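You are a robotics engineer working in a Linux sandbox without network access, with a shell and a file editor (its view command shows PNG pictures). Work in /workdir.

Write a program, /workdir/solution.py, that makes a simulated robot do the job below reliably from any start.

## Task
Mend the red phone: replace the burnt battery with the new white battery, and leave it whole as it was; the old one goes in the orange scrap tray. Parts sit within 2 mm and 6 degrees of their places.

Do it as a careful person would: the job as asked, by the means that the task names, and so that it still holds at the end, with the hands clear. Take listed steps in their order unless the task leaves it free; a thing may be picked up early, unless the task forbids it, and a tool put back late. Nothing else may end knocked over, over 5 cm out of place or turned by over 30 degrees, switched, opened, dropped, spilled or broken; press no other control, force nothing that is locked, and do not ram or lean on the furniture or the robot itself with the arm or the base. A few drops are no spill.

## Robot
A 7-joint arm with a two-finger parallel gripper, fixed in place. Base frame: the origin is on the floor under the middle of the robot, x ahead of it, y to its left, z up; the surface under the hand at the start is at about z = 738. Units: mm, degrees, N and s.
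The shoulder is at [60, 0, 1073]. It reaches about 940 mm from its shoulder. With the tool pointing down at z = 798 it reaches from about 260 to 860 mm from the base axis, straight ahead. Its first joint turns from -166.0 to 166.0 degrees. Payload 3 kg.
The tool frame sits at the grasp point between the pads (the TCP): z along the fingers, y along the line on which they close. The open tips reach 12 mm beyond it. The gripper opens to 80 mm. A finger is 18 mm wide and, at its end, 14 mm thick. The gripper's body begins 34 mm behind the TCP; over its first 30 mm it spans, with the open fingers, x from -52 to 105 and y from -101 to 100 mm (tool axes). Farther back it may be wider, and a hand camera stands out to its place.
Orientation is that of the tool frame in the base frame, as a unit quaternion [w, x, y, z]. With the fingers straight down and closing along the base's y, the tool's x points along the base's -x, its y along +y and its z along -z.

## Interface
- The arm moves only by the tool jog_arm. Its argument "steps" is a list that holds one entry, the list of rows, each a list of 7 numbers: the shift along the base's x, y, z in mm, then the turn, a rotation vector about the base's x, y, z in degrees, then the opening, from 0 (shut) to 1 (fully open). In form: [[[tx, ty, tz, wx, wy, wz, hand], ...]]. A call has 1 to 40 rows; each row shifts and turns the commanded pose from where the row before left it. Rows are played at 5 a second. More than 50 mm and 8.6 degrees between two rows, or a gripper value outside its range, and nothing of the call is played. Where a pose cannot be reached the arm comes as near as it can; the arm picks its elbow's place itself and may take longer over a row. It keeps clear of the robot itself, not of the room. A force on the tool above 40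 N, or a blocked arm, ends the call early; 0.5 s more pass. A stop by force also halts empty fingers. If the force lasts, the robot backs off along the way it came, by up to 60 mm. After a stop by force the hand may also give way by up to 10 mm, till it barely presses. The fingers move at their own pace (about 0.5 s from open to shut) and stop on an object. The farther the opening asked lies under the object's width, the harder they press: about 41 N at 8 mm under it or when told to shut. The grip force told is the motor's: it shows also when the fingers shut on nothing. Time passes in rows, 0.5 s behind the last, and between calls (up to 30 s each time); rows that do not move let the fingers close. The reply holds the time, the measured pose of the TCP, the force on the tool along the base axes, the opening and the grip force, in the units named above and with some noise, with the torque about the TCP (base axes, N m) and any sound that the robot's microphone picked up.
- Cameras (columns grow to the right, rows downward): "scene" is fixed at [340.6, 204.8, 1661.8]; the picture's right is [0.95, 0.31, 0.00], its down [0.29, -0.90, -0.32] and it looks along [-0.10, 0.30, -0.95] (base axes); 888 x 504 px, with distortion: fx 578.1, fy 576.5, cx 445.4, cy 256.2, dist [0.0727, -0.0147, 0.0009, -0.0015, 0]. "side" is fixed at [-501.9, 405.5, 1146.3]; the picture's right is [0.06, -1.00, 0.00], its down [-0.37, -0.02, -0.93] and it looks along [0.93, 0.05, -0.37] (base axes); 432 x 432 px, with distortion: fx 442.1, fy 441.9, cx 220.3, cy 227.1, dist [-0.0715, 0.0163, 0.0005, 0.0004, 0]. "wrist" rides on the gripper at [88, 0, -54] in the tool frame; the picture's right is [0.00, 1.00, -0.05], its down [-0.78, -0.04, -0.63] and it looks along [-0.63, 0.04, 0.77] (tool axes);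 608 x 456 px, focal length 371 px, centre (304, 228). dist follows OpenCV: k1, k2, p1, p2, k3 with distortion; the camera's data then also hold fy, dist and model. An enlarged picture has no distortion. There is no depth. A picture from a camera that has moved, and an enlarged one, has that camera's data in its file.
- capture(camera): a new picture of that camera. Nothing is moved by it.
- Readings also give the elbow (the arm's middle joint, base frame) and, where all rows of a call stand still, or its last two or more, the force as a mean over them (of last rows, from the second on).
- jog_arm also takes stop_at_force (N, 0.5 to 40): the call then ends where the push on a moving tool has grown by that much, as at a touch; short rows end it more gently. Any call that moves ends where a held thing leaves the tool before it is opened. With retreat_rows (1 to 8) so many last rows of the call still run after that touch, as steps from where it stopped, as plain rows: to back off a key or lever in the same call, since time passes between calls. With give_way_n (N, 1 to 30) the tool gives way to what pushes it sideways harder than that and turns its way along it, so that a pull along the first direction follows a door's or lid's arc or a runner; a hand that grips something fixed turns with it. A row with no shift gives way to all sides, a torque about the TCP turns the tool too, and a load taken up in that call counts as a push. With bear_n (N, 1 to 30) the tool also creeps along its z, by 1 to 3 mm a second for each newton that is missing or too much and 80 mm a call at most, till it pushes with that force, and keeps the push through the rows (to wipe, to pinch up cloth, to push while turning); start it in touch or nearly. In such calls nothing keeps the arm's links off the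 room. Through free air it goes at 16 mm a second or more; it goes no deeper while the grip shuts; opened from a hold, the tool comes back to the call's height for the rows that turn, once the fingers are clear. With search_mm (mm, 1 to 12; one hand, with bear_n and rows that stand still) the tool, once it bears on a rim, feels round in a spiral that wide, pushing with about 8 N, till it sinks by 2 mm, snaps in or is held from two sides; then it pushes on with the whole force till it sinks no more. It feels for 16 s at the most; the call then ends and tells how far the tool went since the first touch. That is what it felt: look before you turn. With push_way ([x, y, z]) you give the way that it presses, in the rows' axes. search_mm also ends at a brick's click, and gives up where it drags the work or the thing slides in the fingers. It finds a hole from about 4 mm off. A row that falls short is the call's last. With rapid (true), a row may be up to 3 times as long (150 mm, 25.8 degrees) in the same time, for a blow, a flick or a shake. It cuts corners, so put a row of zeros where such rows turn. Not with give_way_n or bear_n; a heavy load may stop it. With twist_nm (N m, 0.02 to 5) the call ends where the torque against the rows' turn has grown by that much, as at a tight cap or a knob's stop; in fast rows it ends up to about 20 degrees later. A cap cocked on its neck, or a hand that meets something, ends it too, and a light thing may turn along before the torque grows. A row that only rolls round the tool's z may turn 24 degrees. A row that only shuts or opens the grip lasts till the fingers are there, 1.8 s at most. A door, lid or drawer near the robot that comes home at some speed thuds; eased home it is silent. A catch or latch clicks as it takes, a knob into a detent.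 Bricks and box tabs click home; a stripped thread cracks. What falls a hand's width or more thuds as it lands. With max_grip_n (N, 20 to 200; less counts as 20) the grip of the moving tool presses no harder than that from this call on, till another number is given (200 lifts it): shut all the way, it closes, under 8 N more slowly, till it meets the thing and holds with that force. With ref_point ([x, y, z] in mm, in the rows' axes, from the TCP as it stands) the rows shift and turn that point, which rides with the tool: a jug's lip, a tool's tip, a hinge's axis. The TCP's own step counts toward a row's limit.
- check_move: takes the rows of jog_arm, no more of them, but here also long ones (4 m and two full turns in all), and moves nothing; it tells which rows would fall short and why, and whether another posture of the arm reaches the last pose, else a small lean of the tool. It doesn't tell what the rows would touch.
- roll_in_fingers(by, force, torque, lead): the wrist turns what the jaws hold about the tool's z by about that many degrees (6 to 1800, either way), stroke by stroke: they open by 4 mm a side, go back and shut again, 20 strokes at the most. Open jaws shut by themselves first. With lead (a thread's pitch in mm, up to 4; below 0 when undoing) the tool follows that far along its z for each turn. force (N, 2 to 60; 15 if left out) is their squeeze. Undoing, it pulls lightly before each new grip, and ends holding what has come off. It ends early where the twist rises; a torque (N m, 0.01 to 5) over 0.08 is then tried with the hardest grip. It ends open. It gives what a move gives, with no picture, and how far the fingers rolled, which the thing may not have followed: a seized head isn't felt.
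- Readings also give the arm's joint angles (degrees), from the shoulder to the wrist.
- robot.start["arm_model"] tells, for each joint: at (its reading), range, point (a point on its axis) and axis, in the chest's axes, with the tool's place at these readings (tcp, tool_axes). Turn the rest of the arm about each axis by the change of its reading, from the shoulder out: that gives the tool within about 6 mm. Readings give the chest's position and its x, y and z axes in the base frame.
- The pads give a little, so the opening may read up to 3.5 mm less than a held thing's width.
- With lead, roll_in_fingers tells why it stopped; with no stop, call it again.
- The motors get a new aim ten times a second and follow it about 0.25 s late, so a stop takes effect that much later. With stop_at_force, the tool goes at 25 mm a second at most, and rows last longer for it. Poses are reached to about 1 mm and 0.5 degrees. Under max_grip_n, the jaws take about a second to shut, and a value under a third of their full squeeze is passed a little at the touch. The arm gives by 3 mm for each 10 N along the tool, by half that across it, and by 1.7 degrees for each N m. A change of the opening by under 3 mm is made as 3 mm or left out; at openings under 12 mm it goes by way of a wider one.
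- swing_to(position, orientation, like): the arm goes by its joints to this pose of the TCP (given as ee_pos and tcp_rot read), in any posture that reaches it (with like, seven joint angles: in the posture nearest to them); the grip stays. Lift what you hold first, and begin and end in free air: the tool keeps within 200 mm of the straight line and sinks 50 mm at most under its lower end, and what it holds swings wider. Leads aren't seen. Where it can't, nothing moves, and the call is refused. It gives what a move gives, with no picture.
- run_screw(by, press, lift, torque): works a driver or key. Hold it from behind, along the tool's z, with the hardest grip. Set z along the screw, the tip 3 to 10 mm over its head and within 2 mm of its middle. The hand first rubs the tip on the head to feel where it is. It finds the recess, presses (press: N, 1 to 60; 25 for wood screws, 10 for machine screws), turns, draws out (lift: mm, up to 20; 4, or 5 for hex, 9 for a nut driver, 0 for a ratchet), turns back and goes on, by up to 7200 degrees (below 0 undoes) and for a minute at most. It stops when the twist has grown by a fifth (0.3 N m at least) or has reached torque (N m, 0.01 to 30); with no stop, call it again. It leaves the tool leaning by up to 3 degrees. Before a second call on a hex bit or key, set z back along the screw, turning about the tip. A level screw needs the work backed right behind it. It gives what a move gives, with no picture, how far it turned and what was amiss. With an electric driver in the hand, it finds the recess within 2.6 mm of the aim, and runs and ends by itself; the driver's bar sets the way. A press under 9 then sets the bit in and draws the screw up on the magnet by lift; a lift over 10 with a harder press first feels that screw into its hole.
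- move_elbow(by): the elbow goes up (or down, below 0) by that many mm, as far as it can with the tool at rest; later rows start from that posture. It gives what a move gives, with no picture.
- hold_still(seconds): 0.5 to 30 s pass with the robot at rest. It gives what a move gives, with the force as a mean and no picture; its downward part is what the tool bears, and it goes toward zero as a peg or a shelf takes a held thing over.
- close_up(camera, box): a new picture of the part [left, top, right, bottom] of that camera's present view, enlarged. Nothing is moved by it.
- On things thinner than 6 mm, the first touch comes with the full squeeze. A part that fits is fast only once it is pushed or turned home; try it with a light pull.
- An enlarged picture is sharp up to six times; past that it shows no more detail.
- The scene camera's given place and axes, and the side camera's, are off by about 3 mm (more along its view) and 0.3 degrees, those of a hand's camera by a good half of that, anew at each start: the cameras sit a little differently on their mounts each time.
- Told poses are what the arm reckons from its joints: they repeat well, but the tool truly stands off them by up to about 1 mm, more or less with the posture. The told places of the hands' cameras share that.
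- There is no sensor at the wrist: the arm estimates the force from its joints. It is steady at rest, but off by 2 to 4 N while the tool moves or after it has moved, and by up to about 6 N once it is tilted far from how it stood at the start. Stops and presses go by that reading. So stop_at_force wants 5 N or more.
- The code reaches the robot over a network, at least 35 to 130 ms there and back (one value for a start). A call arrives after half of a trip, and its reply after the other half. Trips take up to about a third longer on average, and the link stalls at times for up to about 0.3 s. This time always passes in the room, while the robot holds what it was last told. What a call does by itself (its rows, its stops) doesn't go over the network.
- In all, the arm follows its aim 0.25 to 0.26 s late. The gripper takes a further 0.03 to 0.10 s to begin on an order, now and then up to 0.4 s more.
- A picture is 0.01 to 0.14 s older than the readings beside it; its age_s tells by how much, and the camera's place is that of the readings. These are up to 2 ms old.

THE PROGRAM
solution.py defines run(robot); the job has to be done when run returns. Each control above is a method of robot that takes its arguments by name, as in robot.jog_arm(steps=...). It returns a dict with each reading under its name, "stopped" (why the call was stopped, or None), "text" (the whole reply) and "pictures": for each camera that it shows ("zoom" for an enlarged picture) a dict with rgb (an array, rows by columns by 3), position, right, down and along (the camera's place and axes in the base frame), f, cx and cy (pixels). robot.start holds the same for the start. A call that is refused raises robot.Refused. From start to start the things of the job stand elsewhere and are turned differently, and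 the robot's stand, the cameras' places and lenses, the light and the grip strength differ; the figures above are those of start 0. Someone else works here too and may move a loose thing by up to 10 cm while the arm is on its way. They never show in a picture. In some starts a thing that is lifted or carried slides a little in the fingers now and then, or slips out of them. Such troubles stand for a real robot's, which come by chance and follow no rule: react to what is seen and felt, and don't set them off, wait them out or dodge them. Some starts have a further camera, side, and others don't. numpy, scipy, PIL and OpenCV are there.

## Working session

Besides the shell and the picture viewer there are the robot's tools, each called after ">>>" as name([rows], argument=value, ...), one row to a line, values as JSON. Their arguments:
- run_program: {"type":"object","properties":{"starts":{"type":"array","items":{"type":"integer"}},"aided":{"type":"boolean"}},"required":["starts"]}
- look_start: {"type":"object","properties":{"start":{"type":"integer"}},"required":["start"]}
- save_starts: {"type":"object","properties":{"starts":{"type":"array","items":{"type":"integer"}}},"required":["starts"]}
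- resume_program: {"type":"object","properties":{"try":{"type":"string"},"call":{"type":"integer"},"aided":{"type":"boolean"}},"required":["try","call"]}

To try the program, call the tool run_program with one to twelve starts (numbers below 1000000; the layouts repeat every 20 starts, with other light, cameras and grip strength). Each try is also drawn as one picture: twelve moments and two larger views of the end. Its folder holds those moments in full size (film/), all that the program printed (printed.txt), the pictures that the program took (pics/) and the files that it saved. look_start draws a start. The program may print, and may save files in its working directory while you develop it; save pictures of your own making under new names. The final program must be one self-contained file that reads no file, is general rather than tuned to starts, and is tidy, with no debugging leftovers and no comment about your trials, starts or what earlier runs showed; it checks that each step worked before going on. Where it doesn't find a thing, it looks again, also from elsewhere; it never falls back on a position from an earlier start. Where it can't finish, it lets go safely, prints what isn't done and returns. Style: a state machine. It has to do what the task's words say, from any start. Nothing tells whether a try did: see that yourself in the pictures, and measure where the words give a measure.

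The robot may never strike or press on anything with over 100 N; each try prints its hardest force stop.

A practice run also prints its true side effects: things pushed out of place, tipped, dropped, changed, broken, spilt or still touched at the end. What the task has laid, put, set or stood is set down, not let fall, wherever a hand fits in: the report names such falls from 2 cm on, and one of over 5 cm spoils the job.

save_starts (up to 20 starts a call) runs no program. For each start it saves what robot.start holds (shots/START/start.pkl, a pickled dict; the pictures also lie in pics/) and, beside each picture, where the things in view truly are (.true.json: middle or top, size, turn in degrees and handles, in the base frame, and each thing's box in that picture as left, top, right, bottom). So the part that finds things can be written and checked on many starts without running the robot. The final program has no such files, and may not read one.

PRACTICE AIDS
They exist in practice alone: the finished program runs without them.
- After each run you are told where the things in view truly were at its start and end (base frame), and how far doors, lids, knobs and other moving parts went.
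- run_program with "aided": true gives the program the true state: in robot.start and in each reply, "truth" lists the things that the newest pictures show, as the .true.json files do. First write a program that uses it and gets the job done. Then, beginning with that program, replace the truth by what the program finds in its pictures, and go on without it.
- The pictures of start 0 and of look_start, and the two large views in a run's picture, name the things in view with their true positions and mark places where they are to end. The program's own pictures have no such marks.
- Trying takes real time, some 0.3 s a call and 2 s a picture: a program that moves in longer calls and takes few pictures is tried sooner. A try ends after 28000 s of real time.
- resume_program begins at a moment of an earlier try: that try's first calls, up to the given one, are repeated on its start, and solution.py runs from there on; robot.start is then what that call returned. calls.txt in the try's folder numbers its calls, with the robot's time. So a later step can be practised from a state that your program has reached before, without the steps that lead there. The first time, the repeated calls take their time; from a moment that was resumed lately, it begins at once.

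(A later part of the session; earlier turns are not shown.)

```bash
cd /workdir; python3 -c "
import json,pickle,numpy as np
from scipy.spatial.transform import Rotation as R
np.set_printoptions(precision=2,suppress=True)
for i in range(20):
    s=pickle.load(open(f'shots/{i}/start.pkl','rb'))
    q=s['tcp_rot'];M=R.from_quat(q[1:]+q[:1]).as_matrix();w=s['pictures']['wrist']
    print(i,M.T@(w['position']-s['ee_pos']),M.T@w['along'],M.T@w['right'],w['f'],w['rgb'].shape,w.get('dist'),s['joint angles'],s['pictures']['scene']['position'],s['pictures']['scene']['f'],s['pictures']['side']['position'])
"
cat > solution.py <<'E'
import numpy as np, cv2, pickle
from scipy.spatial.transform import Rotation as Rot
def run(robot):
    s=robot.start
    st={'p':np.array(s['ee_pos']),'R':Rot.from_quat(np.roll(s['tcp_rot'],-1))}
    def orient(yaw,pitch=0):
        return Rot.from_euler('z',yaw,degrees=True)*Rot.from_euler('y',180+pitch,degrees=True)
    def go(p,R,g=1):
        d=np.array(p)-st['p']; w=(R*st['R'].inv()).as_rotvec(degrees=True)
        n=int(max(np.linalg.norm(d)/35,np.linalg.norm(w)/8))+1
        r=robot.jog_arm(steps=[[list(d/n)+list(w/n)+[g]]*n+[[0]*6+[g]]])
        st['p']=np.array(p,float);st['R']=R
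        print(r['text'],list(r['pictures']),list(r))
        return r
    robot.close_up(camera='scene',box=[490,0,830,280])
    robot.close_up(camera='scene',box=[540,0,690,130])
    robot.close_up(camera='scene',box=[630,60,800,210])
    robot.close_up(camera='scene',box=[495,50,640,200])
    robot.close_up(camera='scene',box=[400,180,550,290])
    robot.close_up(camera='side',box=[110,225,220,310])
    robot.close_up(camera='side',box=[75,280,155,340])
    # leaflet
    go([330,620,960],orient(50,-15))
    robot.capture(camera='wrist')
    for b in ([0,0,304,228],[304,0,608,228],[0,150,304,378],[304,150,608,378]):
        robot.close_up(camera='wrist',box=b)
    go([272,558,850],orient(-39))
    robot.capture(camera='wrist')
    go([272,558,800],orient(-39))
    robot.capture(camera='wrist')
    go([272,558,810],orient(51))
    robot.capture(camera='wrist')
E
```

```text
0 [ 89.1    1.01 -53.7 ] [-0.63  0.04  0.78] [-0.    1.   -0.05] 370.8 (456, 608, 3) None [70.6, -6.4, 17.4, 132.7, 2.3, 53.4, 86.5] [ 340.6  204.8 1661.8] 578.1 [-501.9  405.5 1146.3]
1 [ 88.89   5.18 -50.14] [-0.56 -0.05  0.83] [-0.11  0.99 -0.02] 415.6 (456, 608, 3) None [53.8, -41.0, 55.2, 135.7, 34.3, 73.8, 90.3] [  69.4  218.6 1717.3] 681.1 [ 463.6 -268.  1107.3]
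2 [ 87.41  -3.63 -51.5 ] [-0.5   0.05  0.86] [-0.05  1.   -0.08] 369.7 (456, 608, 3) None [20.6, -15.6, 0.8, 145.9, 0.3, 49.6, 21.2] [ 491.4   94.9 1736.6] 593.5 [ 206.1 -859.6 1335. ]
3 [ 89.1   3.8 -52.8] [-0.63 -0.04  0.78] [0.06 0.99 0.09] 372.8 (456, 608, 3) None [45.0, -16.4, 0.1, 136.6, 0.1, 59.8, 45.1] [ -95.2  395.  2013. ] 674.3 [-455.2  798.1 1055.3]
4 [ 90.    5.3 -50.2] [-0.51  0.04  0.86] [-0.05  1.   -0.08] 359.3 (456, 608, 3) None [70.7, -17.5, 17.8, 148.4, 7.0, 48.6, 83.1] [ 152.9  250.1 1694. ] 517.9 [ 438.4 -227.2 1252.6]
5 [ 82.6  -0.4 -48.1] [-0.58  0.02  0.81] [ 0.    1.   -0.02] 341.6 (456, 608, 3) None [34.1, -20.6, 0.8, 137.1, 0.2, 63.5, 34.7] [ 103.6  444.4 1712. ] 446.2 [ 869.4  -29.  1114.7]
6 [ 86.8    5.5  -49.77] [-0.56  0.03  0.83] [ 0.03  1.   -0.02] 409.9 (456, 608, 3) None [23.1, -25.9, 1.0, 149.9, 0.5, 56.0, 23.8] [   8.5  464.8 1690.7] 628.2 [-338.   814.9 1226.4]
7 [ 85.6   5.8 -50.8] [-0.53  0.04  0.85] [-0.06  0.99 -0.08] 409.3 (456, 608, 3) None [26.4, -12.0, 0.0, 134.1, 0.0, 57.9, 26.4] [ 187.   347.2 1712.2] 526.0 [-385.2  767.4 1161.7]
8 [ 90.2  -1.9 -54.2] [-0.57 -0.01  0.82] [0.04 1.   0.04] 396.0 (456, 608, 3) None [55.3, -12.0, 50.4, 128.5, 10.7, 59.6, 99.7] [ -18.7  491.7 1708.6] 524.3 [-530.3  554.9 1204.7]
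9 [ 85.2   -1.34 -51.33] [-0.57 -0.06  0.82] [-0.1   1.    0.01] 336.9 (456, 608, 3) None [56.2, -25.3, 0.7, 155.1, 0.6, 50.2, 56.7] [ 256.2  386.  1669.9] 667.7 [-494.9  589.  1048.3]
10 [ 89.3    2.6  -49.78] [-0.54 -0.04  0.84] [-0.04  1.    0.02] 371.2 (456, 608, 3) None [31.8, -15.7, 0.1, 144.4, 0.0, 51.3, 31.9] [ -69.2  402.2 1667.8] 529.1 [-421.2  706.8 1244. ]
11 [ 83.8   3.8 -48.5] [-0.63 -0.02  0.78] [-0.05  1.   -0.02] 350.1 (456, 608, 3) None [25.7, -31.5, 1.7, 153.0, 1.1, 58.5, 26.6] [ 174.4  307.  1720.5] 589.3 [-505.7  549.9 1154.4]
12 [ 89.2  -2.2 -54.1] [-0.53  0.04  0.85] [ 0.03  1.   -0.02] 355.5 (456, 608, 3) None [60.9, -29.2, 1.1, 152.1, 0.6, 57.1, 61.5] [  97.8  511.3 2026. ] 681.1 [  60.9 1011.8 1043.9]
13 [ 91.3    1.38 -51.1 ] [-0.57 -0.    0.82] [0.01 1.   0.01] 372.5 (456, 608, 3) None [83.0, -19.8, 24.8, 144.7, 10.1, 53.9, 100.3] [ 189.9  404.5 1756.9] 494.7 [ 455.1 -299.5 1180.8]
14 [ 92.3   6.1 -50.4] [-0.51  0.03  0.86] [0.1  1.   0.03] 392.8 (456, 608, 3) None [76.1, -7.6, 6.8, 138.4, 1.2, 49.2, 82.1] [ -54.8  582.2 1664. ] 501.9 [ 441.2 -261.5 1201.7]
15 [ 88.9   0.  -48.4] [-0.55 -0.02  0.84] [-0.09  1.   -0.04] 373.5 (456, 608, 3) None [48.6, -2.8, 0.6, 127.0, 0.0, 55.8, 49.3] [ 289.4  583.1 1744.7] 476.6 [-581.5  588.2 1072.5]
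16 [ 85.8    0.37 -48.7 ] [-0.58 -0.03  0.81] [-0.08  1.   -0.02] 376.8 (456, 608, 3) None [59.4, -13.3, 0.9, 145.3, 0.3, 48.0, 60.0] [ -31.3  528.4 1702.3] 612.6 [-781.6  958.2 1259.9]
17 [ 90.21  -4.32 -51.1 ] [-0.63  0.01  0.77] [0.05 1.   0.03] 403.3 (456, 608, 3) None [76.6, -24.7, 7.8, 154.7, 4.2, 49.8, 80.8] [ -39.4  527.6 1684.1] 466.9 [ 414.2 -268.1 1225.7]
18 [ 93.6  -3.7 -51.9] [-0.52  0.03  0.85] [-0.01  1.   -0.04] 403.0 (456, 608, 3) None [50.0, -8.2, 0.1, 129.6, 0.0, 58.6, 50.0] [ 548.5  564.3 1707. ] 518.6 [ 856.1  -98.9 1186.7]
19 [ 91.6    0.48 -51.  ] [-0.54  0.01  0.84] [-0.04  1.   -0.04] 372.3 (456, 608, 3) None [72.5, -5.0, 1.4, 134.3, 0.1, 50.6, 73.7] [ 434.   737.  2004.6] 687.9 [ 642.7 -103.3 1236.8]
```

>>> run_program(starts=[0], aided=true)

```text
start 0: the program ran to its end; ended at 11 s after 19 calls; force stops 0; side effects: none; picture: runs/002_start0/film.png
truly, at the start (base frame, mm): white battery middle [88.0, 589.0, 751.0], turned 123.0 degrees; red back cover middle [272.0, 558.0, 766.0], turned -39.0 degrees; scrap top [388.0, 396.0, 742.0], turned -40.0 degrees; green parts mat middle [130.0, 639.0, 743.0], turned -40.0 degrees; red buzzer motor middle [-62.0, 711.0, 752.0], turned -21.0 degrees; camera module middle [-22.0, 770.0, 752.0], turned -21.0 degrees; orange scrap tray middle [388.0, 396.0, 752.0], turned -40.0 degrees; gold aerial block middle [28.0, 832.0, 751.0], turned -21.0 degrees
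truly, at the end (base frame, mm): white battery middle [88.0, 589.0, 751.0], turned 123.0 degrees; black inner cover middle [272.0, 558.0, 766.0], turned -39.0 degrees; red back cover middle [272.0, 558.0, 766.0], turned -39.0 degrees; scrap top [388.0, 396.0, 742.0], turned -40.0 degrees; green parts mat middle [130.0, 639.0, 743.0], turned -40.0 degrees; orange scrap tray middle [388.0, 396.0, 752.0], turned -40.0 degrees; leaflet middle [472.0, 769.0, 867.0], turned -29.0 degrees; camera module middle [-22.0, 770.0, 752.0], turned -21.0 degrees; gold aerial block middle [28.0, 832.0, 751.0], turned -21.0 degrees; red buzzer motor middle [-62.0, 711.0, 752.0], turned -21.0 degrees; blue parts mat middle [-47.0, 821.0, 743.0], turned -21.0 degrees; narrow blue board middle [38.0, 909.0, 750.0], turned -21.0 degrees; square shield can middle [-30.0, 855.0, 750.0], turned -21.0 degrees
2, 0.898, 0.054]
force: [-0.2, 0.8, -0.5]
moment: [-0.17, -0.16, -0.04]
gripper_width: 80.0
grip_force: 0.1
joint angles: [56.0, 23.2, 11.6, 108.8, -15.6, 34.9, 27.8]
elbow: [157.0, 174.0, 1331.1]
joints allow a turn about the tool's z of: [130.0, -260.0]
chest position: [-0.1, 0.2, 1072.9]
chest axes: [[1.0, 0.0, 0.0], [0.0, 1.0, 0.0], [0.0, 0.0, 1.0]] [] ['stopped', 'text', 'time', 'ee_pos', 'tcp_rot', 'force', 'moment', 'gripper_width', 'grip_force', 'joint angles', 'elbow', "joints allow a turn about the tool's z of", 'chest position', 'chest axes', 'truth', 'pictures']
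time: 6.7
ee_pos: [272.2, 557.8, 849.8]
tcp_rot: [0.002, 0.333, 0.943, -0.001]
force: [0.2, 0.0, -0.7]
moment: [-0.03, -0.11, 0.04]
gripper_width: 80.0
grip_force: 0.0
joint angles: [70.9, 26.7, -1.7, 117.1, 0.9, 36.2, 107.6]
elbow: [133.0, 203.1, 1318.0]
joints allow a turn about the tool's z of: [50.0, -350.0]
chest position: [-0.1, 0.2, 1072.9]
chest axes: [[1.0, 0.0, 0.0], [0.0, 1.0, 0.0], [0.0, 0.0, 1.0]] [] ['stopped', 'text', 'time', 'ee_pos', 'tcp_rot', 'force', 'moment', 'gripper_width', 'grip_force', 'joint angles', 'elbow', "joints allow a turn about the tool's z of", 'chest position', 'chest axes', 'truth', 'pictures']
time: 7.9
ee_pos: [272.4, 557.6, 799.5]
tcp_rot: [0.002, 0.333, 0.943, -0.001]
force: [0.5, 1.1, -0.1]
moment: [-0.17, -0.26, -0.11]
gripper_width: 80.0
grip_force: 0.0
joint angles: [70.7, 32.9, -1.4, 116.2, 1.1, 31.0, 107.4]
elbow: [141.9, 226.9, 1294.0]
joints allow a turn about the tool's z of: [50.0, -350.0]
chest position: [-0.1, 0.2, 1072.9]
chest axes: [[1.0, 0.0, 0.0], [0.0, 1.0, 0.0], [0.0, 0.0, 1.0]] [] ['stopped', 'text', 'time', 'ee_pos', 'tcp_rot', 'force', 'moment', 'gripper_width', 'grip_force', 'joint angles', 'elbow', "joints allow a turn about the tool's z of", 'chest position', 'chest axes', 'truth', 'pictures']
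time: 11.3
ee_pos: [272.7, 557.4, 808.9]
tcp_rot: [0.001, -0.43, 0.903, 0.0]
force: [-0.2, -0.1, -0.9]
moment: [0.06, -0.2, -0.21]
gripper_width: 80.0
grip_force: 0.1
joint angles: [52.7, 32.9, 16.1, 116.2, -16.4, 32.8, 29.2]
elbow: [185.9, 203.1, 1295.2]
joints allow a turn about the tool's z of: [140.0, -260.0]
chest position: [-0.1, 0.2, 1072.9]
chest axes: [[1.0, 0.0, 0.0], [0.0, 1.0, 0.0], [0.0, 0.0, 1.0]] [] ['stopped', 'text', 'time', 'ee_pos', 'tcp_rot', 'force', 'moment', 'gripper_width', 'grip_force', 'joint angles', 'elbow', "joints allow a turn about the tool's z of", 'chest position', 'chest axes', 'truth', 'pictures']
```

```bash
cd /workdir; ls runs/002_start0 runs/002_start0/pics; cat runs/002_start0/calls.txt | cut -c1-200; cat > mont.py <<'E'
import sys,cv2,numpy as np
out=sys.argv[1]; cols=int(sys.argv[2]); w=int(sys.argv[3]); fs=sys.argv[4:]
ims=[]
for f in fs:
    i=cv2.imread(f); s=w/i.shape[1]
    i=cv2.resize(i,None,fx=s,fy=s,interpolation=cv2.INTER_AREA if s<1 else cv2.INTER_CUBIC)
    cv2.putText(i,f.replace('runs/','').replace('pics/','')[-40:],(3,14),0,.45,(0,255,255),1); ims.append(i)
h=max(i.shape[0] for i in ims)
ims=[cv2.copyMakeBorder(i[:,:w],0,h-i.shape[0],0,max(0,w-i.shape[1]),0) for i in ims]
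while len(ims)%cols: ims.append(ims[0]*0)
cv2.imwrite(out,np.vstack([np.hstack(ims[k:k+cols]) for k in range(0,len(ims),cols)]))
E
python3 -c "
import cv2,glob
for f in sorted(glob.glob('runs/002_start0/pics/*.png')): print(f,cv2.imread(f).shape)"; cat runs/002_start0/pics/001*.json
```

```text
runs/002_start0:
calls.txt
film
film.png
pics
printed.txt
solution.py

runs/002_start0/pics:
000_scene.json
000_scene.png
000_side.json
000_side.png
000_wrist.json
000_wrist.png
001_zoom.json
001_zoom.png
002_zoom.json
002_zoom.png
003_zoom.json
003_zoom.png
004_zoom.json
004_zoom.png
005_zoom.json
005_zoom.png
006_zoom.json
006_zoom.png
007_zoom.json
007_zoom.png
009_wrist.json
009_wrist.png
010_zoom.json
010_zoom.png
011_zoom.json
011_zoom.png
012_zoom.json
012_zoom.png
013_zoom.json
013_zoom.png
016_wrist.json
016_wrist.png
018_wrist.json
018_wrist.png
020_wrist.json
020_wrist.png
1 0.1 s close_up
2 0.1 s close_up
3 0.2 s close_up
4 0.3 s close_up
5 0.3 s close_up
6 0.4 s close_up
7 0.5 s close_up
8 3.2 s jog_arm
9 3.3 s capture
10 3.3 s close_up
11 3.4 s close_up
12 3.4 s close_up
13 3.5 s close_up
14 6.7 s jog_arm
15 6.7 s capture
16 7.9 s jog_arm
17 8.1 s capture
18 11.3 s jog_arm
19 11.3 s capture
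runs/002_start0/pics/000_scene.png (504, 888, 3)
runs/002_start0/pics/000_side.png (432, 432, 3)
runs/002_start0/pics/000_wrist.png (456, 608, 3)
runs/002_start0/pics/001_zoom.png (505, 888, 3)
runs/002_start0/pics/002_zoom.png (505, 888, 3)
runs/002_start0/pics/003_zoom.png (505, 888, 3)
runs/002_start0/pics/004_zoom.png (505, 888, 3)
runs/002_start0/pics/005_zoom.png (505, 888, 3)
runs/002_start0/pics/006_zoom.png (432, 432, 3)
runs/002_start0/pics/007_zoom.png (432, 432, 3)
runs/002_start0/pics/009_wrist.png (456, 608, 3)
runs/002_start0/pics/010_zoom.png (456, 608, 3)
runs/002_start0/pics/011_zoom.png (456, 608, 3)
runs/002_start0/pics/012_zoom.png (456, 608, 3)
runs/002_start0/pics/013_zoom.png (456, 608, 3)
runs/002_start0/pics/016_wrist.png (456, 608, 3)
runs/002_start0/pics/018_wrist.png (456, 608, 3)
runs/002_start0/pics/020_wrist.png (456, 608, 3)
{"position": [340.6, 204.8, 1661.8], "right": [0.9508, 0.3098, 0.0], "down": [0.294, -0.9021, -0.316], "along": [-0.0979, 0.3005, -0.9488], "f": 1051.0, "cx": 71.5, "cy": 461.3, "age_s": 0.039}
```

```bash
cd /workdir; P=runs/002_start0/pics; python3 mont.py pics/a.png 2 888 $P/00[1-5]_zoom.png $P/009_wrist.png; python3 mont.py pics/b.png 3 608 $P/00[67]_zoom.png $P/01[0-3]_zoom.png $P/01[68]_wrist.png $P/020_wrist.png
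```

```text
(no output)
```

View /workdir/pics/a.png

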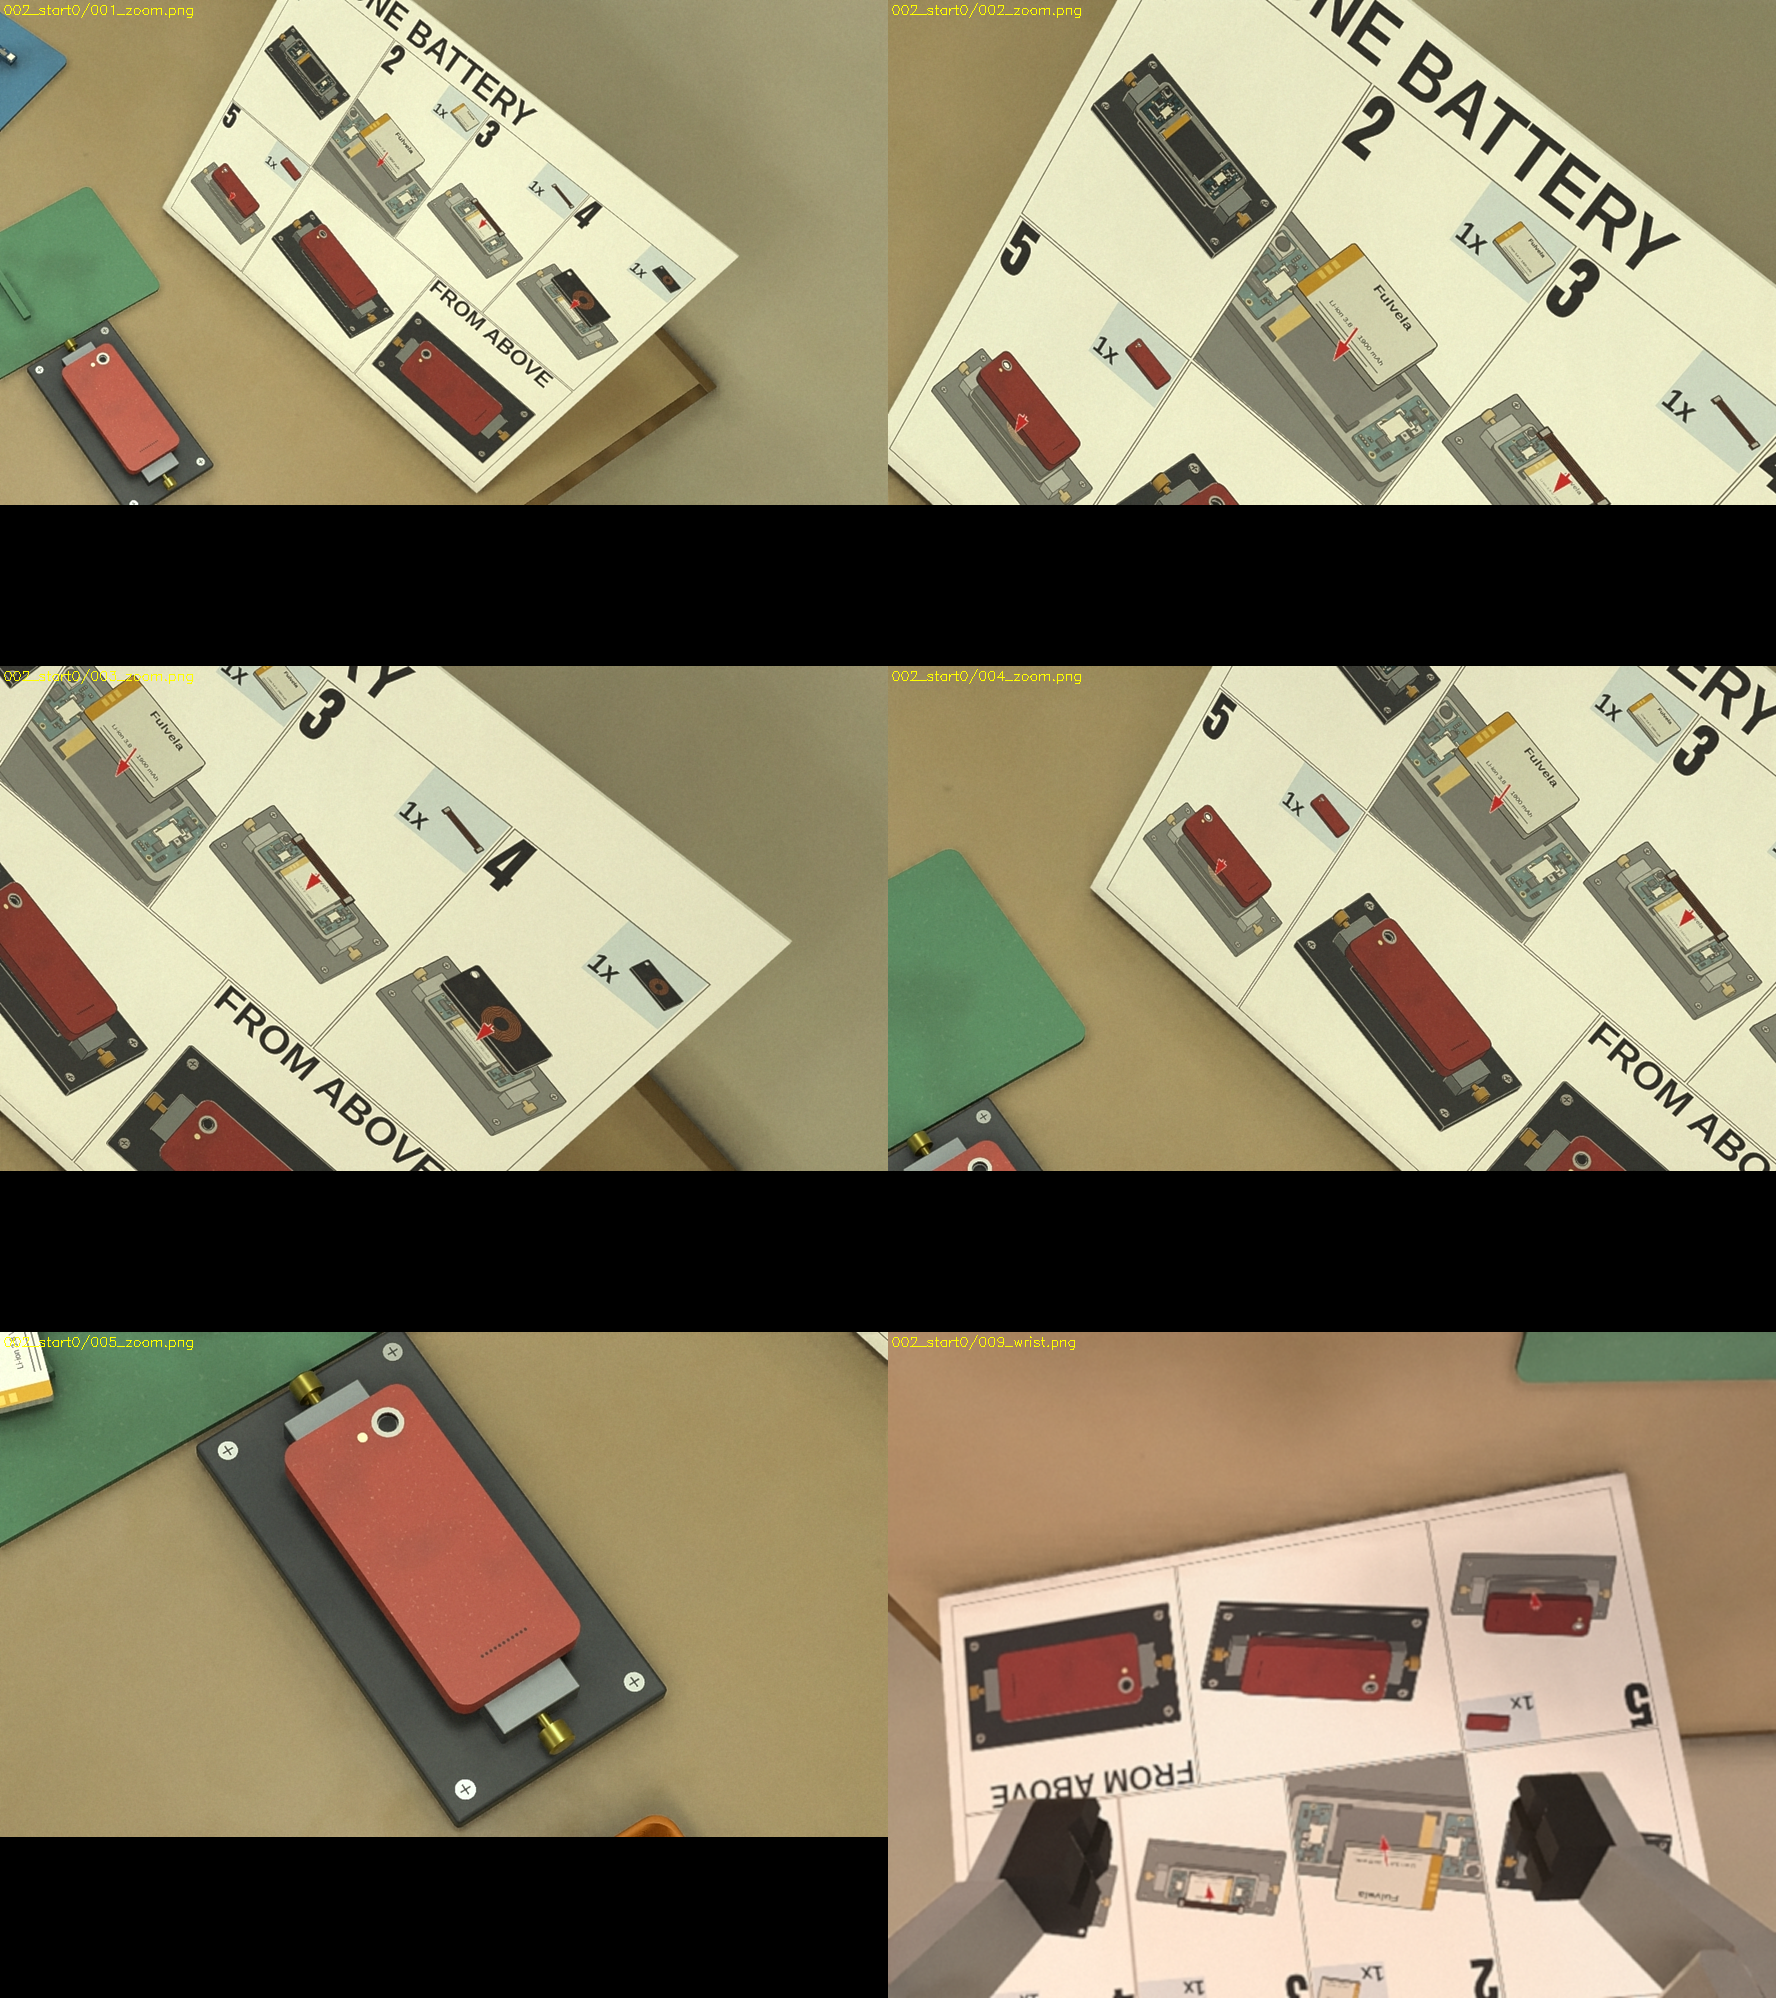

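View /workdir/pics/b.png

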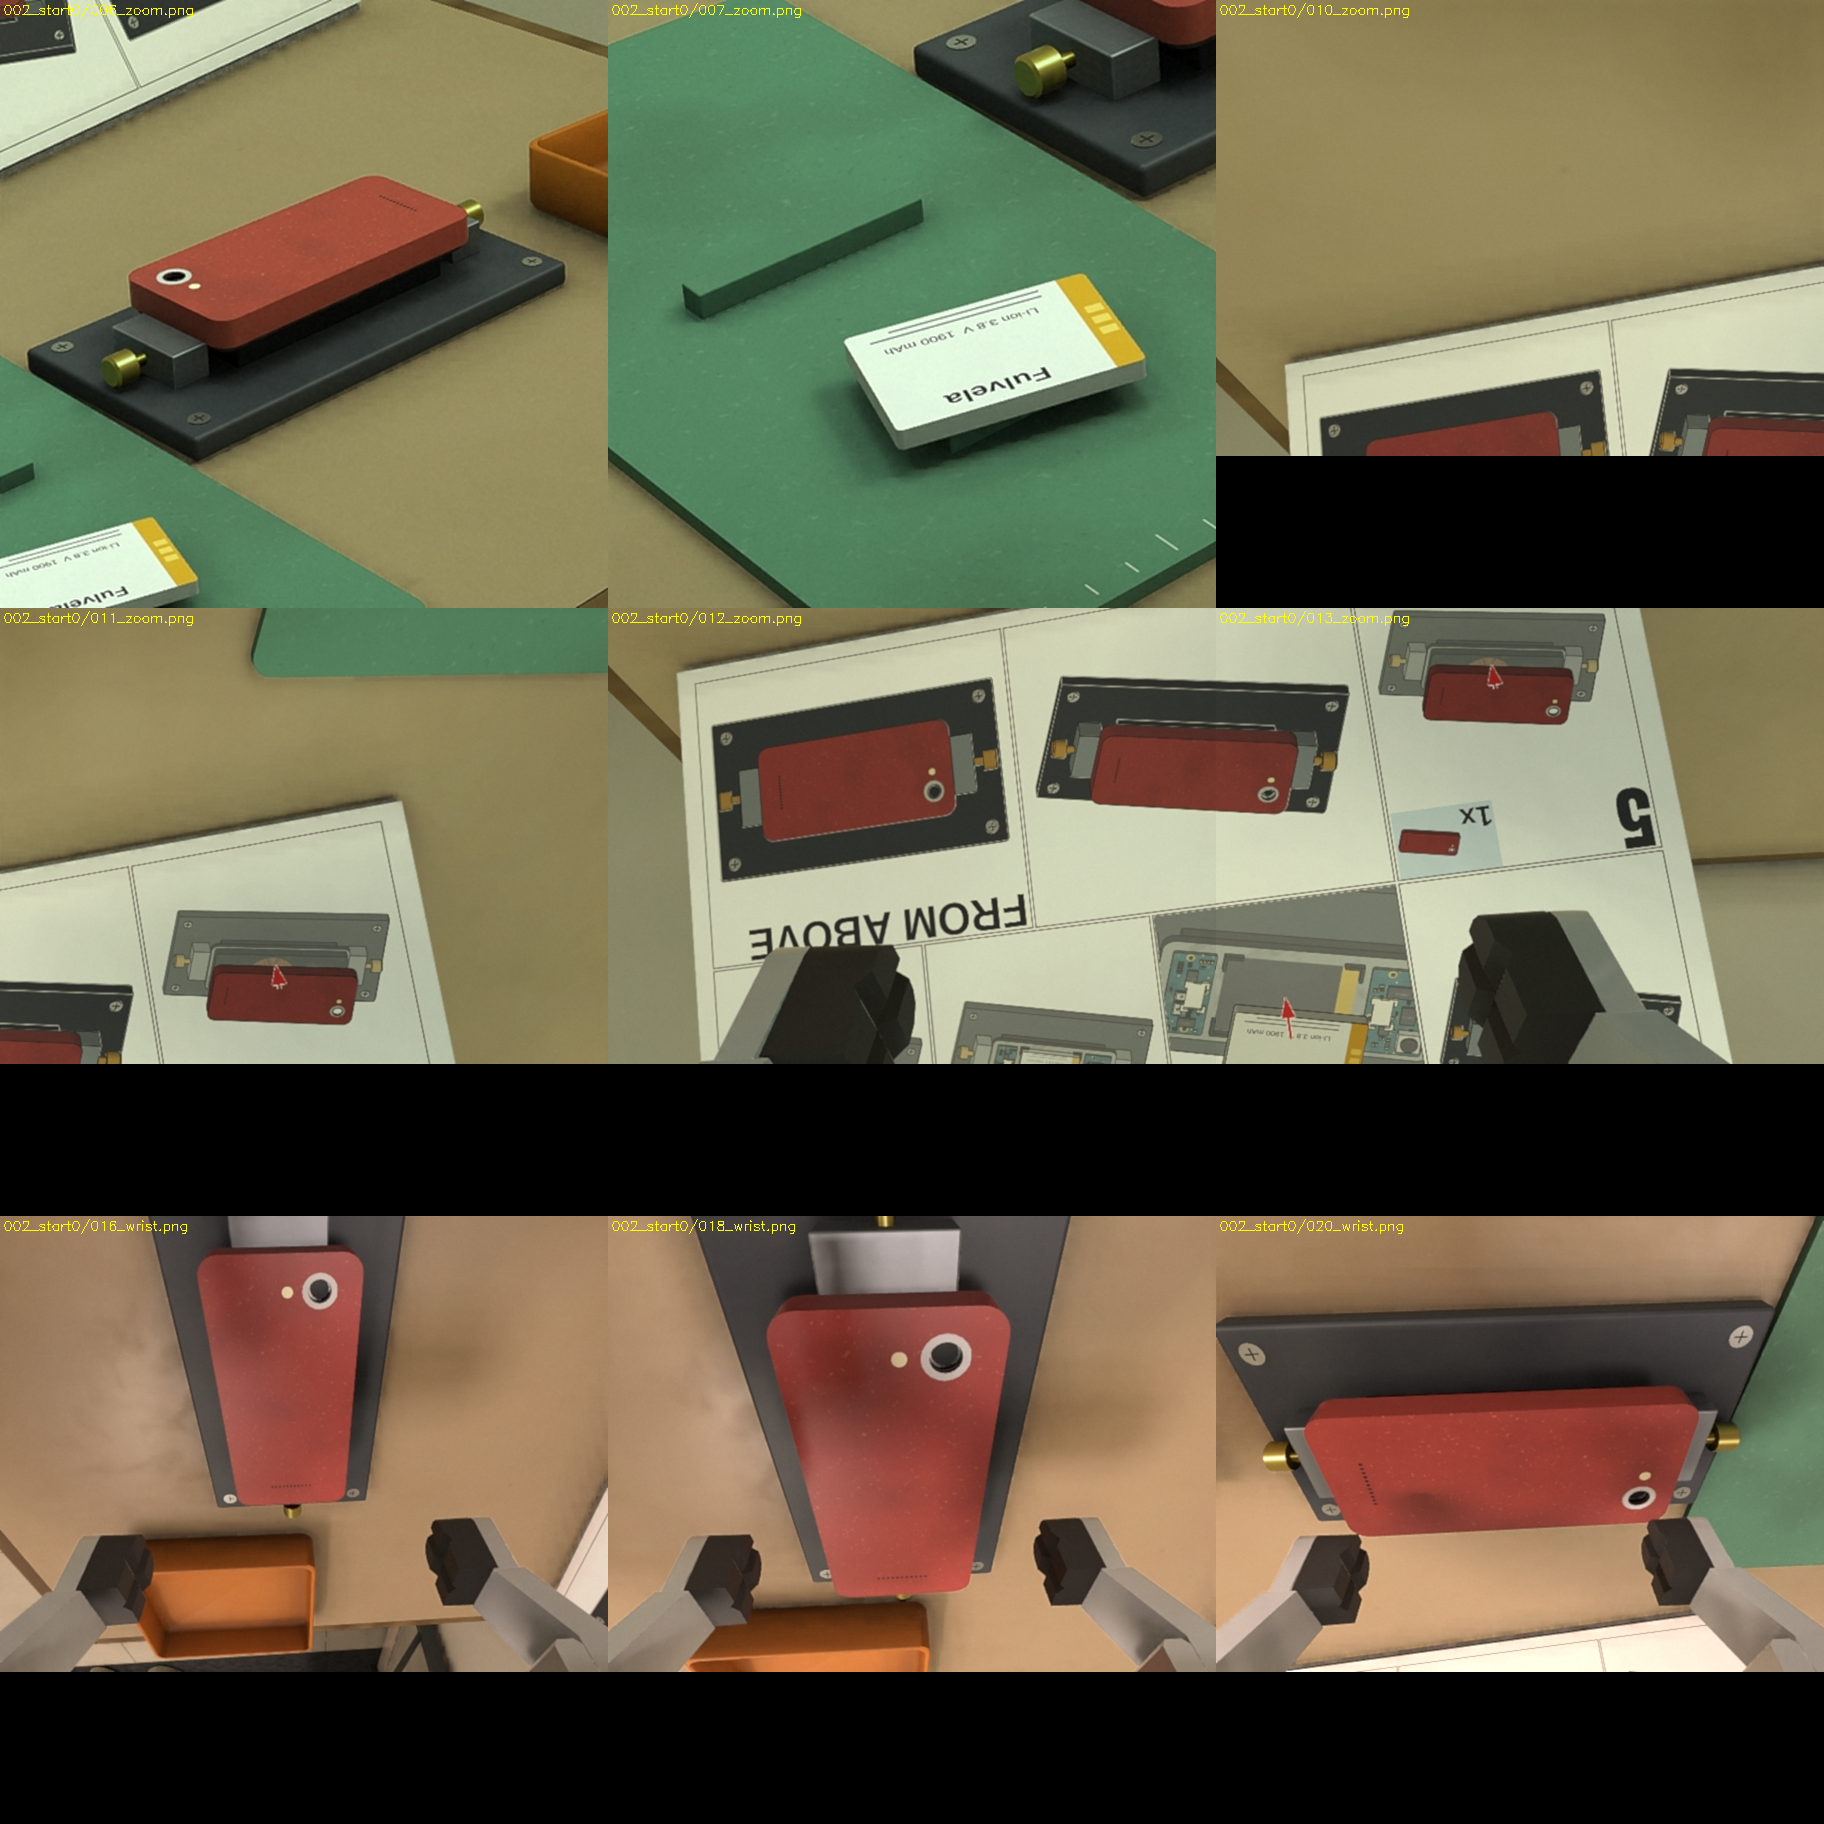

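```bash
cd /workdir; cat > lib0.py <<'E'
import numpy as np, cv2, pickle
from scipy.spatial.transform import Rotation as Rot
np.set_printoptions(precision=2,suppress=True,linewidth=200)
def orient(yaw,pitch=0):
    return Rot.from_euler('z',yaw,degrees=True)*Rot.from_euler('y',180+pitch,degrees=True)
def ax(yaw):
    a=np.radians(yaw); return np.array([np.cos(a),np.sin(a),0]),np.array([-np.sin(a),np.cos(a),0])
Z=np.array([0,0,1.])
class A:
    def __init__(s,robot):
        s.r=robot; s.last=robot.start; s.sync(); s.g=1.0 if s.last['grip_force']<5 else 0.0; s.T={}; s.upd(robot.start)
    def upd(s,r):
        for t in r.get('truth') or []: s.T[t['name']]=t
    def sync(s):
        s.p=np.array(s.last['ee_pos']); s.R=Rot.from_quat(np.roll(s.last['tcp_rot'],-1))
    def rep(s,tag,r):
        s.last=r
        extra=[l for l in r['text'].split('\n') if l.split(':')[0] not in ('time','ee_pos','tcp_rot','force','moment','gripper_width','grip_force','joint angles','elbow','chest position','chest axes',"joints allow a turn about the tool's z of")]
        print(tag,r['time'],r['ee_pos'],'F',r['force'],'M',r['moment'],'w',r['gripper_width'],r['grip_force'],r['stopped'],extra)
    def go(s,p=None,R=None,g=None,step=35,tag='go',still=0,**k):
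        p=s.p if p is None else np.array(p,float); R=s.R if R is None else R
        if g is not None: s.g=g
        d=p-s.p; w=(R*s.R.inv()).as_rotvec(degrees=True)
        n=int(max(np.linalg.norm(d)/step,np.linalg.norm(w)/8))+1
        r=s.r.jog_arm(steps=[[list(d/n)+list(w/n)+[s.g]]*n+[[0]*6+[s.g]]*still],**k)
        s.p=p;s.R=R; s.rep(tag,r)
        if r['stopped']: s.p=np.array(r['ee_pos'])
        return r
    def zoom(s,cam,P,mm):
        if cam=='wrist':
            r=s.r.capture(camera=cam); s.upd(r); c=r['pictures'][cam]
        else:
            if not hasattr(s,'c'+cam):
                r=s.r.capture(camera=cam); setattr(s,'c'+cam,r['pictures'][cam])
            c=getattr(s,'c'+cam)
        d=np.array(P)-c['position']; z=d@c['along']; u=c['cx']+c['f']*(d@c['right'])/z; v=c['cy']+c['f']*(d@c['down'])/z
        h=mm/2*c['f']/z; H,W=c['rgb'].shape[:2]
        r=s.r.close_up(camera=cam,box=[int(max(0,u-h)),int(max(0,v-h*H/W)),int(min(W,u+h)),int(min(H,v+h*H/W))]); s.upd(r)
        return r
    def truth(s):
        for n,t in s.T.items():
            if any(k in n for k in ('batt','cover','flex','cable','phone')): print('   T',t)
E
cat lib0.py > solution.py; cat >> solution.py <<'E'
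def run(robot):
    a=A(robot)
    c=np.array([272,558,0.]); u,v=ax(-39); R=orient(-39)
    m=np.array([130,639,0.]); mu,mv=ax(-40)
    a.go(c+Z*820,R,g=70/80)
    a.go(c+Z*775,stop_at_force=8)
    a.zoom('side',c+Z*765,110)
    a.go(g=0,max_grip_n=30,tag='grip',still=2)
    a.zoom('wrist',c+Z*765,110)
    for i in range(6): a.go(a.p+Z*1.5,tag='lift',still=2)
    a.go(a.p+Z*50)
    a.zoom('side',c+Z*785,160)
    a.zoom('wrist',a.p-Z*8,110)
    a.go(m+mv*105+Z*830)
    a.go(m+mv*105+Z*765)
    a.go(m+mv*105+Z*745,stop_at_force=6,step=1,tag='down')
    a.go(g=70/80,still=2)
    a.go(a.p+Z*70)
    a.zoom('scene',c+Z*765,220)
    a.zoom('side',c+Z*765,130)
    a.go(c+Z*830)
    a.zoom('wrist',c+Z*765,150)
    a.go(c+Z*830+v*40,orient(51))
    a.zoom('wrist',c+Z*765,150)
    a.go(c+Z*800+v*0,orient(51))
    a.zoom('wrist',c+Z*765,150)
    a.zoom('scene',m+mv*105+Z*745,220)
    a.truth()
E
```

```text
(no output)
```

>>> run_program(starts=[0], aided=true)

```text
start 0: the program ran to its end; ended at 30 s after 35 calls; force stops 0; side effects: none; picture: runs/003_start0/film.png
truly, at the start (base frame, mm): white battery middle [88.0, 589.0, 751.0], turned 123.0 degrees; red back cover middle [272.0, 558.0, 766.0], turned -39.0 degrees; scrap top [388.0, 396.0, 742.0], turned -40.0 degrees; green parts mat middle [130.0, 639.0, 743.0], turned -40.0 degrees; red buzzer motor middle [-62.0, 711.0, 752.0], turned -21.0 degrees; camera module middle [-22.0, 770.0, 752.0], turned -21.0 degrees; orange scrap tray middle [388.0, 396.0, 752.0], turned -40.0 degrees; gold aerial block middle [28.0, 832.0, 751.0], turned -21.0 degrees
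truly, at the end (base frame, mm): white battery middle [88.0, 590.0, 751.0], turned 123.0 degrees; black inner cover middle [272.0, 558.0, 766.0], turned -39.0 degrees; red back cover middle [198.0, 720.0, 747.0], turned -39.0 degrees; scrap top [388.0, 396.0, 742.0], turned -40.0 degrees; green parts mat middle [130.0, 639.0, 743.0], turned -40.0 degrees; orange scrap tray middle [388.0, 396.0, 752.0], turned -40.0 degrees; leaflet middle [472.0, 769.0, 867.0], turned -29.0 degrees; camera module middle [-22.0, 770.0, 752.0], turned -21.0 degrees; gold aerial block middle [28.0, 832.0, 751.0], turned -21.0 degrees; red buzzer motor middle [-62.0, 711.0, 752.0], turned -21.0 degrees; blue parts mat middle [-47.0, 821.0, 743.0], turned -21.0 degrees; narrow blue board middle [38.0, 909.0, 750.0], turned -21.0 degrees; square shield can middle [-30.0, 855.0, 750.0], turned -21.0 degrees; white headphone jack middle [-135.0, 739.0, 752.0], turned -21.0 degrees
]
grip 6.9 [272.1, 558.4, 775.4] F [2.5, 1.2, 0.6] M [0.17, -0.18, -0.11] w 54.3 24.4 None ['mean force: [1.6, 0.93, 0.69]']
lift 8.2 [272.1, 558.4, 775.4] F [2.8, 2.2, -1.5] M [0.19, -0.19, -0.11] w 54.3 24.4 None ['mean force: [2.8, 2.22, -1.55]']
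lift 9.3 [272.1, 558.4, 775.4] F [3.5, 4.0, -5.8] M [0.22, -0.19, -0.11] w 54.3 24.3 None ['mean force: [3.51, 4.02, -5.89]']
lift 10.5 [272.1, 558.4, 775.4] F [3.9, 4.9, -8.1] M [0.24, -0.21, -0.11] w 54.3 24.3 None ['mean force: [3.84, 4.93, -8.05]']
lift 11.7 [272.1, 558.4, 775.4] F [4.5, 6.9, -12.4] M [0.27, -0.21, -0.11] w 54.3 24.2 None ['mean force: [4.53, 6.83, -12.44]']
lift 12.8 [272.0, 558.2, 782.9] F [0.6, 0.5, -0.6] M [0.1, 0.0, -0.11] w 54.3 24.3 None ['mean force: [0.43, 0.38, -0.44]', 'heard: pop']
lift 14.0 [271.9, 558.1, 784.2] F [0.4, 0.4, -1.3] M [0.09, -0.04, -0.18] w 54.3 24.4 None ['mean force: [0.42, 0.38, -1.19]']
go 14.9 [271.9, 557.7, 833.9] F [0.5, 0.4, -1.1] M [-0.09, -0.23, -0.13] w 54.3 24.3 None []
go 16.9 [197.2, 719.5, 830.0] F [0.5, -0.3, -0.9] M [0.14, -0.3, -0.09] w 54.3 24.6 None []
go 17.9 [197.7, 720.0, 765.6] F [-0.8, -0.7, 0.8] M [0.08, -0.33, -0.07] w 54.3 24.3 None []
down 21.0 [198.0, 720.2, 756.4] F [-1.1, -0.5, 1.6] M [-0.04, -0.28, -0.03] w 54.3 24.8 stopped in row 13: the force on the tool changed by as much as was asked; the commanded pose now lies on the row's line, as far along as the tool got ["stopped in row 13: the force on the tool changed by as much as was asked; the commanded pose now lies on the row's line, as far along as the tool got"]
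go 22.4 [198.0, 720.2, 756.4] F [-1.4, 0.0, 0.8] M [-0.07, -0.3, -0.03] w 70.3 0.0 None ['mean force: [-1.32, 0.05, 0.9]']
go 23.5 [196.6, 719.0, 825.4] F [1.0, 0.8, -1.2] M [-0.18, -0.08, 0.07] w 70.3 0.0 None []
go 25.6 [270.6, 557.2, 829.9] F [-0.8, 1.0, 0.4] M [-0.13, -0.15, 0.04] w 70.3 0.1 None []
go 28.6 [296.1, 589.2, 830.1] F [0.2, -0.4, -0.2] M [-0.04, -0.3, -0.01] w 70.3 0.0 None []
go 29.7 [271.0, 557.3, 799.5] F [0.5, -0.6, 0.1] M [0.06, -0.06, -0.04] w 70.3 0.2 None []
   T {'name': 'white battery', 'centre': [88.0, 590.0, 751.0], 'size': [54.0, 39.0, 5.0], 'yaw': 123.0, 'tilt': 0, 'foot_top_z': [748.0, 753.0]}
   T {'name': 'red back cover', 'centre': [198.0, 720.0, 747.0], 'size': [119.0, 55.0, 10.0], 'yaw': -39.0, 'tilt': 0, 'foot_top_z': [742.0, 752.0]}
   T {'name': 'black inner cover', 'centre': [272.0, 558.0, 766.0], 'size': [110.0, 47.0, 7.0], 'yaw': -39.0, 'tilt': 0, 'foot_top_z': [762.0, 770.0]}
```

```bash
cd /workdir; P=runs/003_start0/pics; head -3 runs/003_start0/printed.txt; ls $P/*zoom.png; python3 mont.py pics/a.png 3 608 $(ls $P/*zoom.png | head -9)
```

```text
go 2.4 [272.5, 558.6, 820.1] F [-0.4, -0.4, 0.3] M [-0.02, -0.31, 0.05] w 69.9 0.1 None []
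go 4.7 [271.7, 557.9, 774.6] F [0.2, -0.3, 0.8] M [0.08, -0.21, -0.08] w 69.9 0.1 None []
grip 6.9 [272.1, 558.4, 775.4] F [2.5, 1.2, 0.6] M [0.17, -0.18, -0.11] w 54.3 24.4 None ['mean force: [1.6, 0.93, 0.69]']
runs/003_start0/pics/004_zoom.png
runs/003_start0/pics/008_zoom.png
runs/003_start0/pics/017_zoom.png
runs/003_start0/pics/019_zoom.png
runs/003_start0/pics/028_zoom.png
runs/003_start0/pics/029_zoom.png
runs/003_start0/pics/032_zoom.png
runs/003_start0/pics/036_zoom.png
runs/003_start0/pics/039_zoom.png
runs/003_start0/pics/040_zoom.png
```

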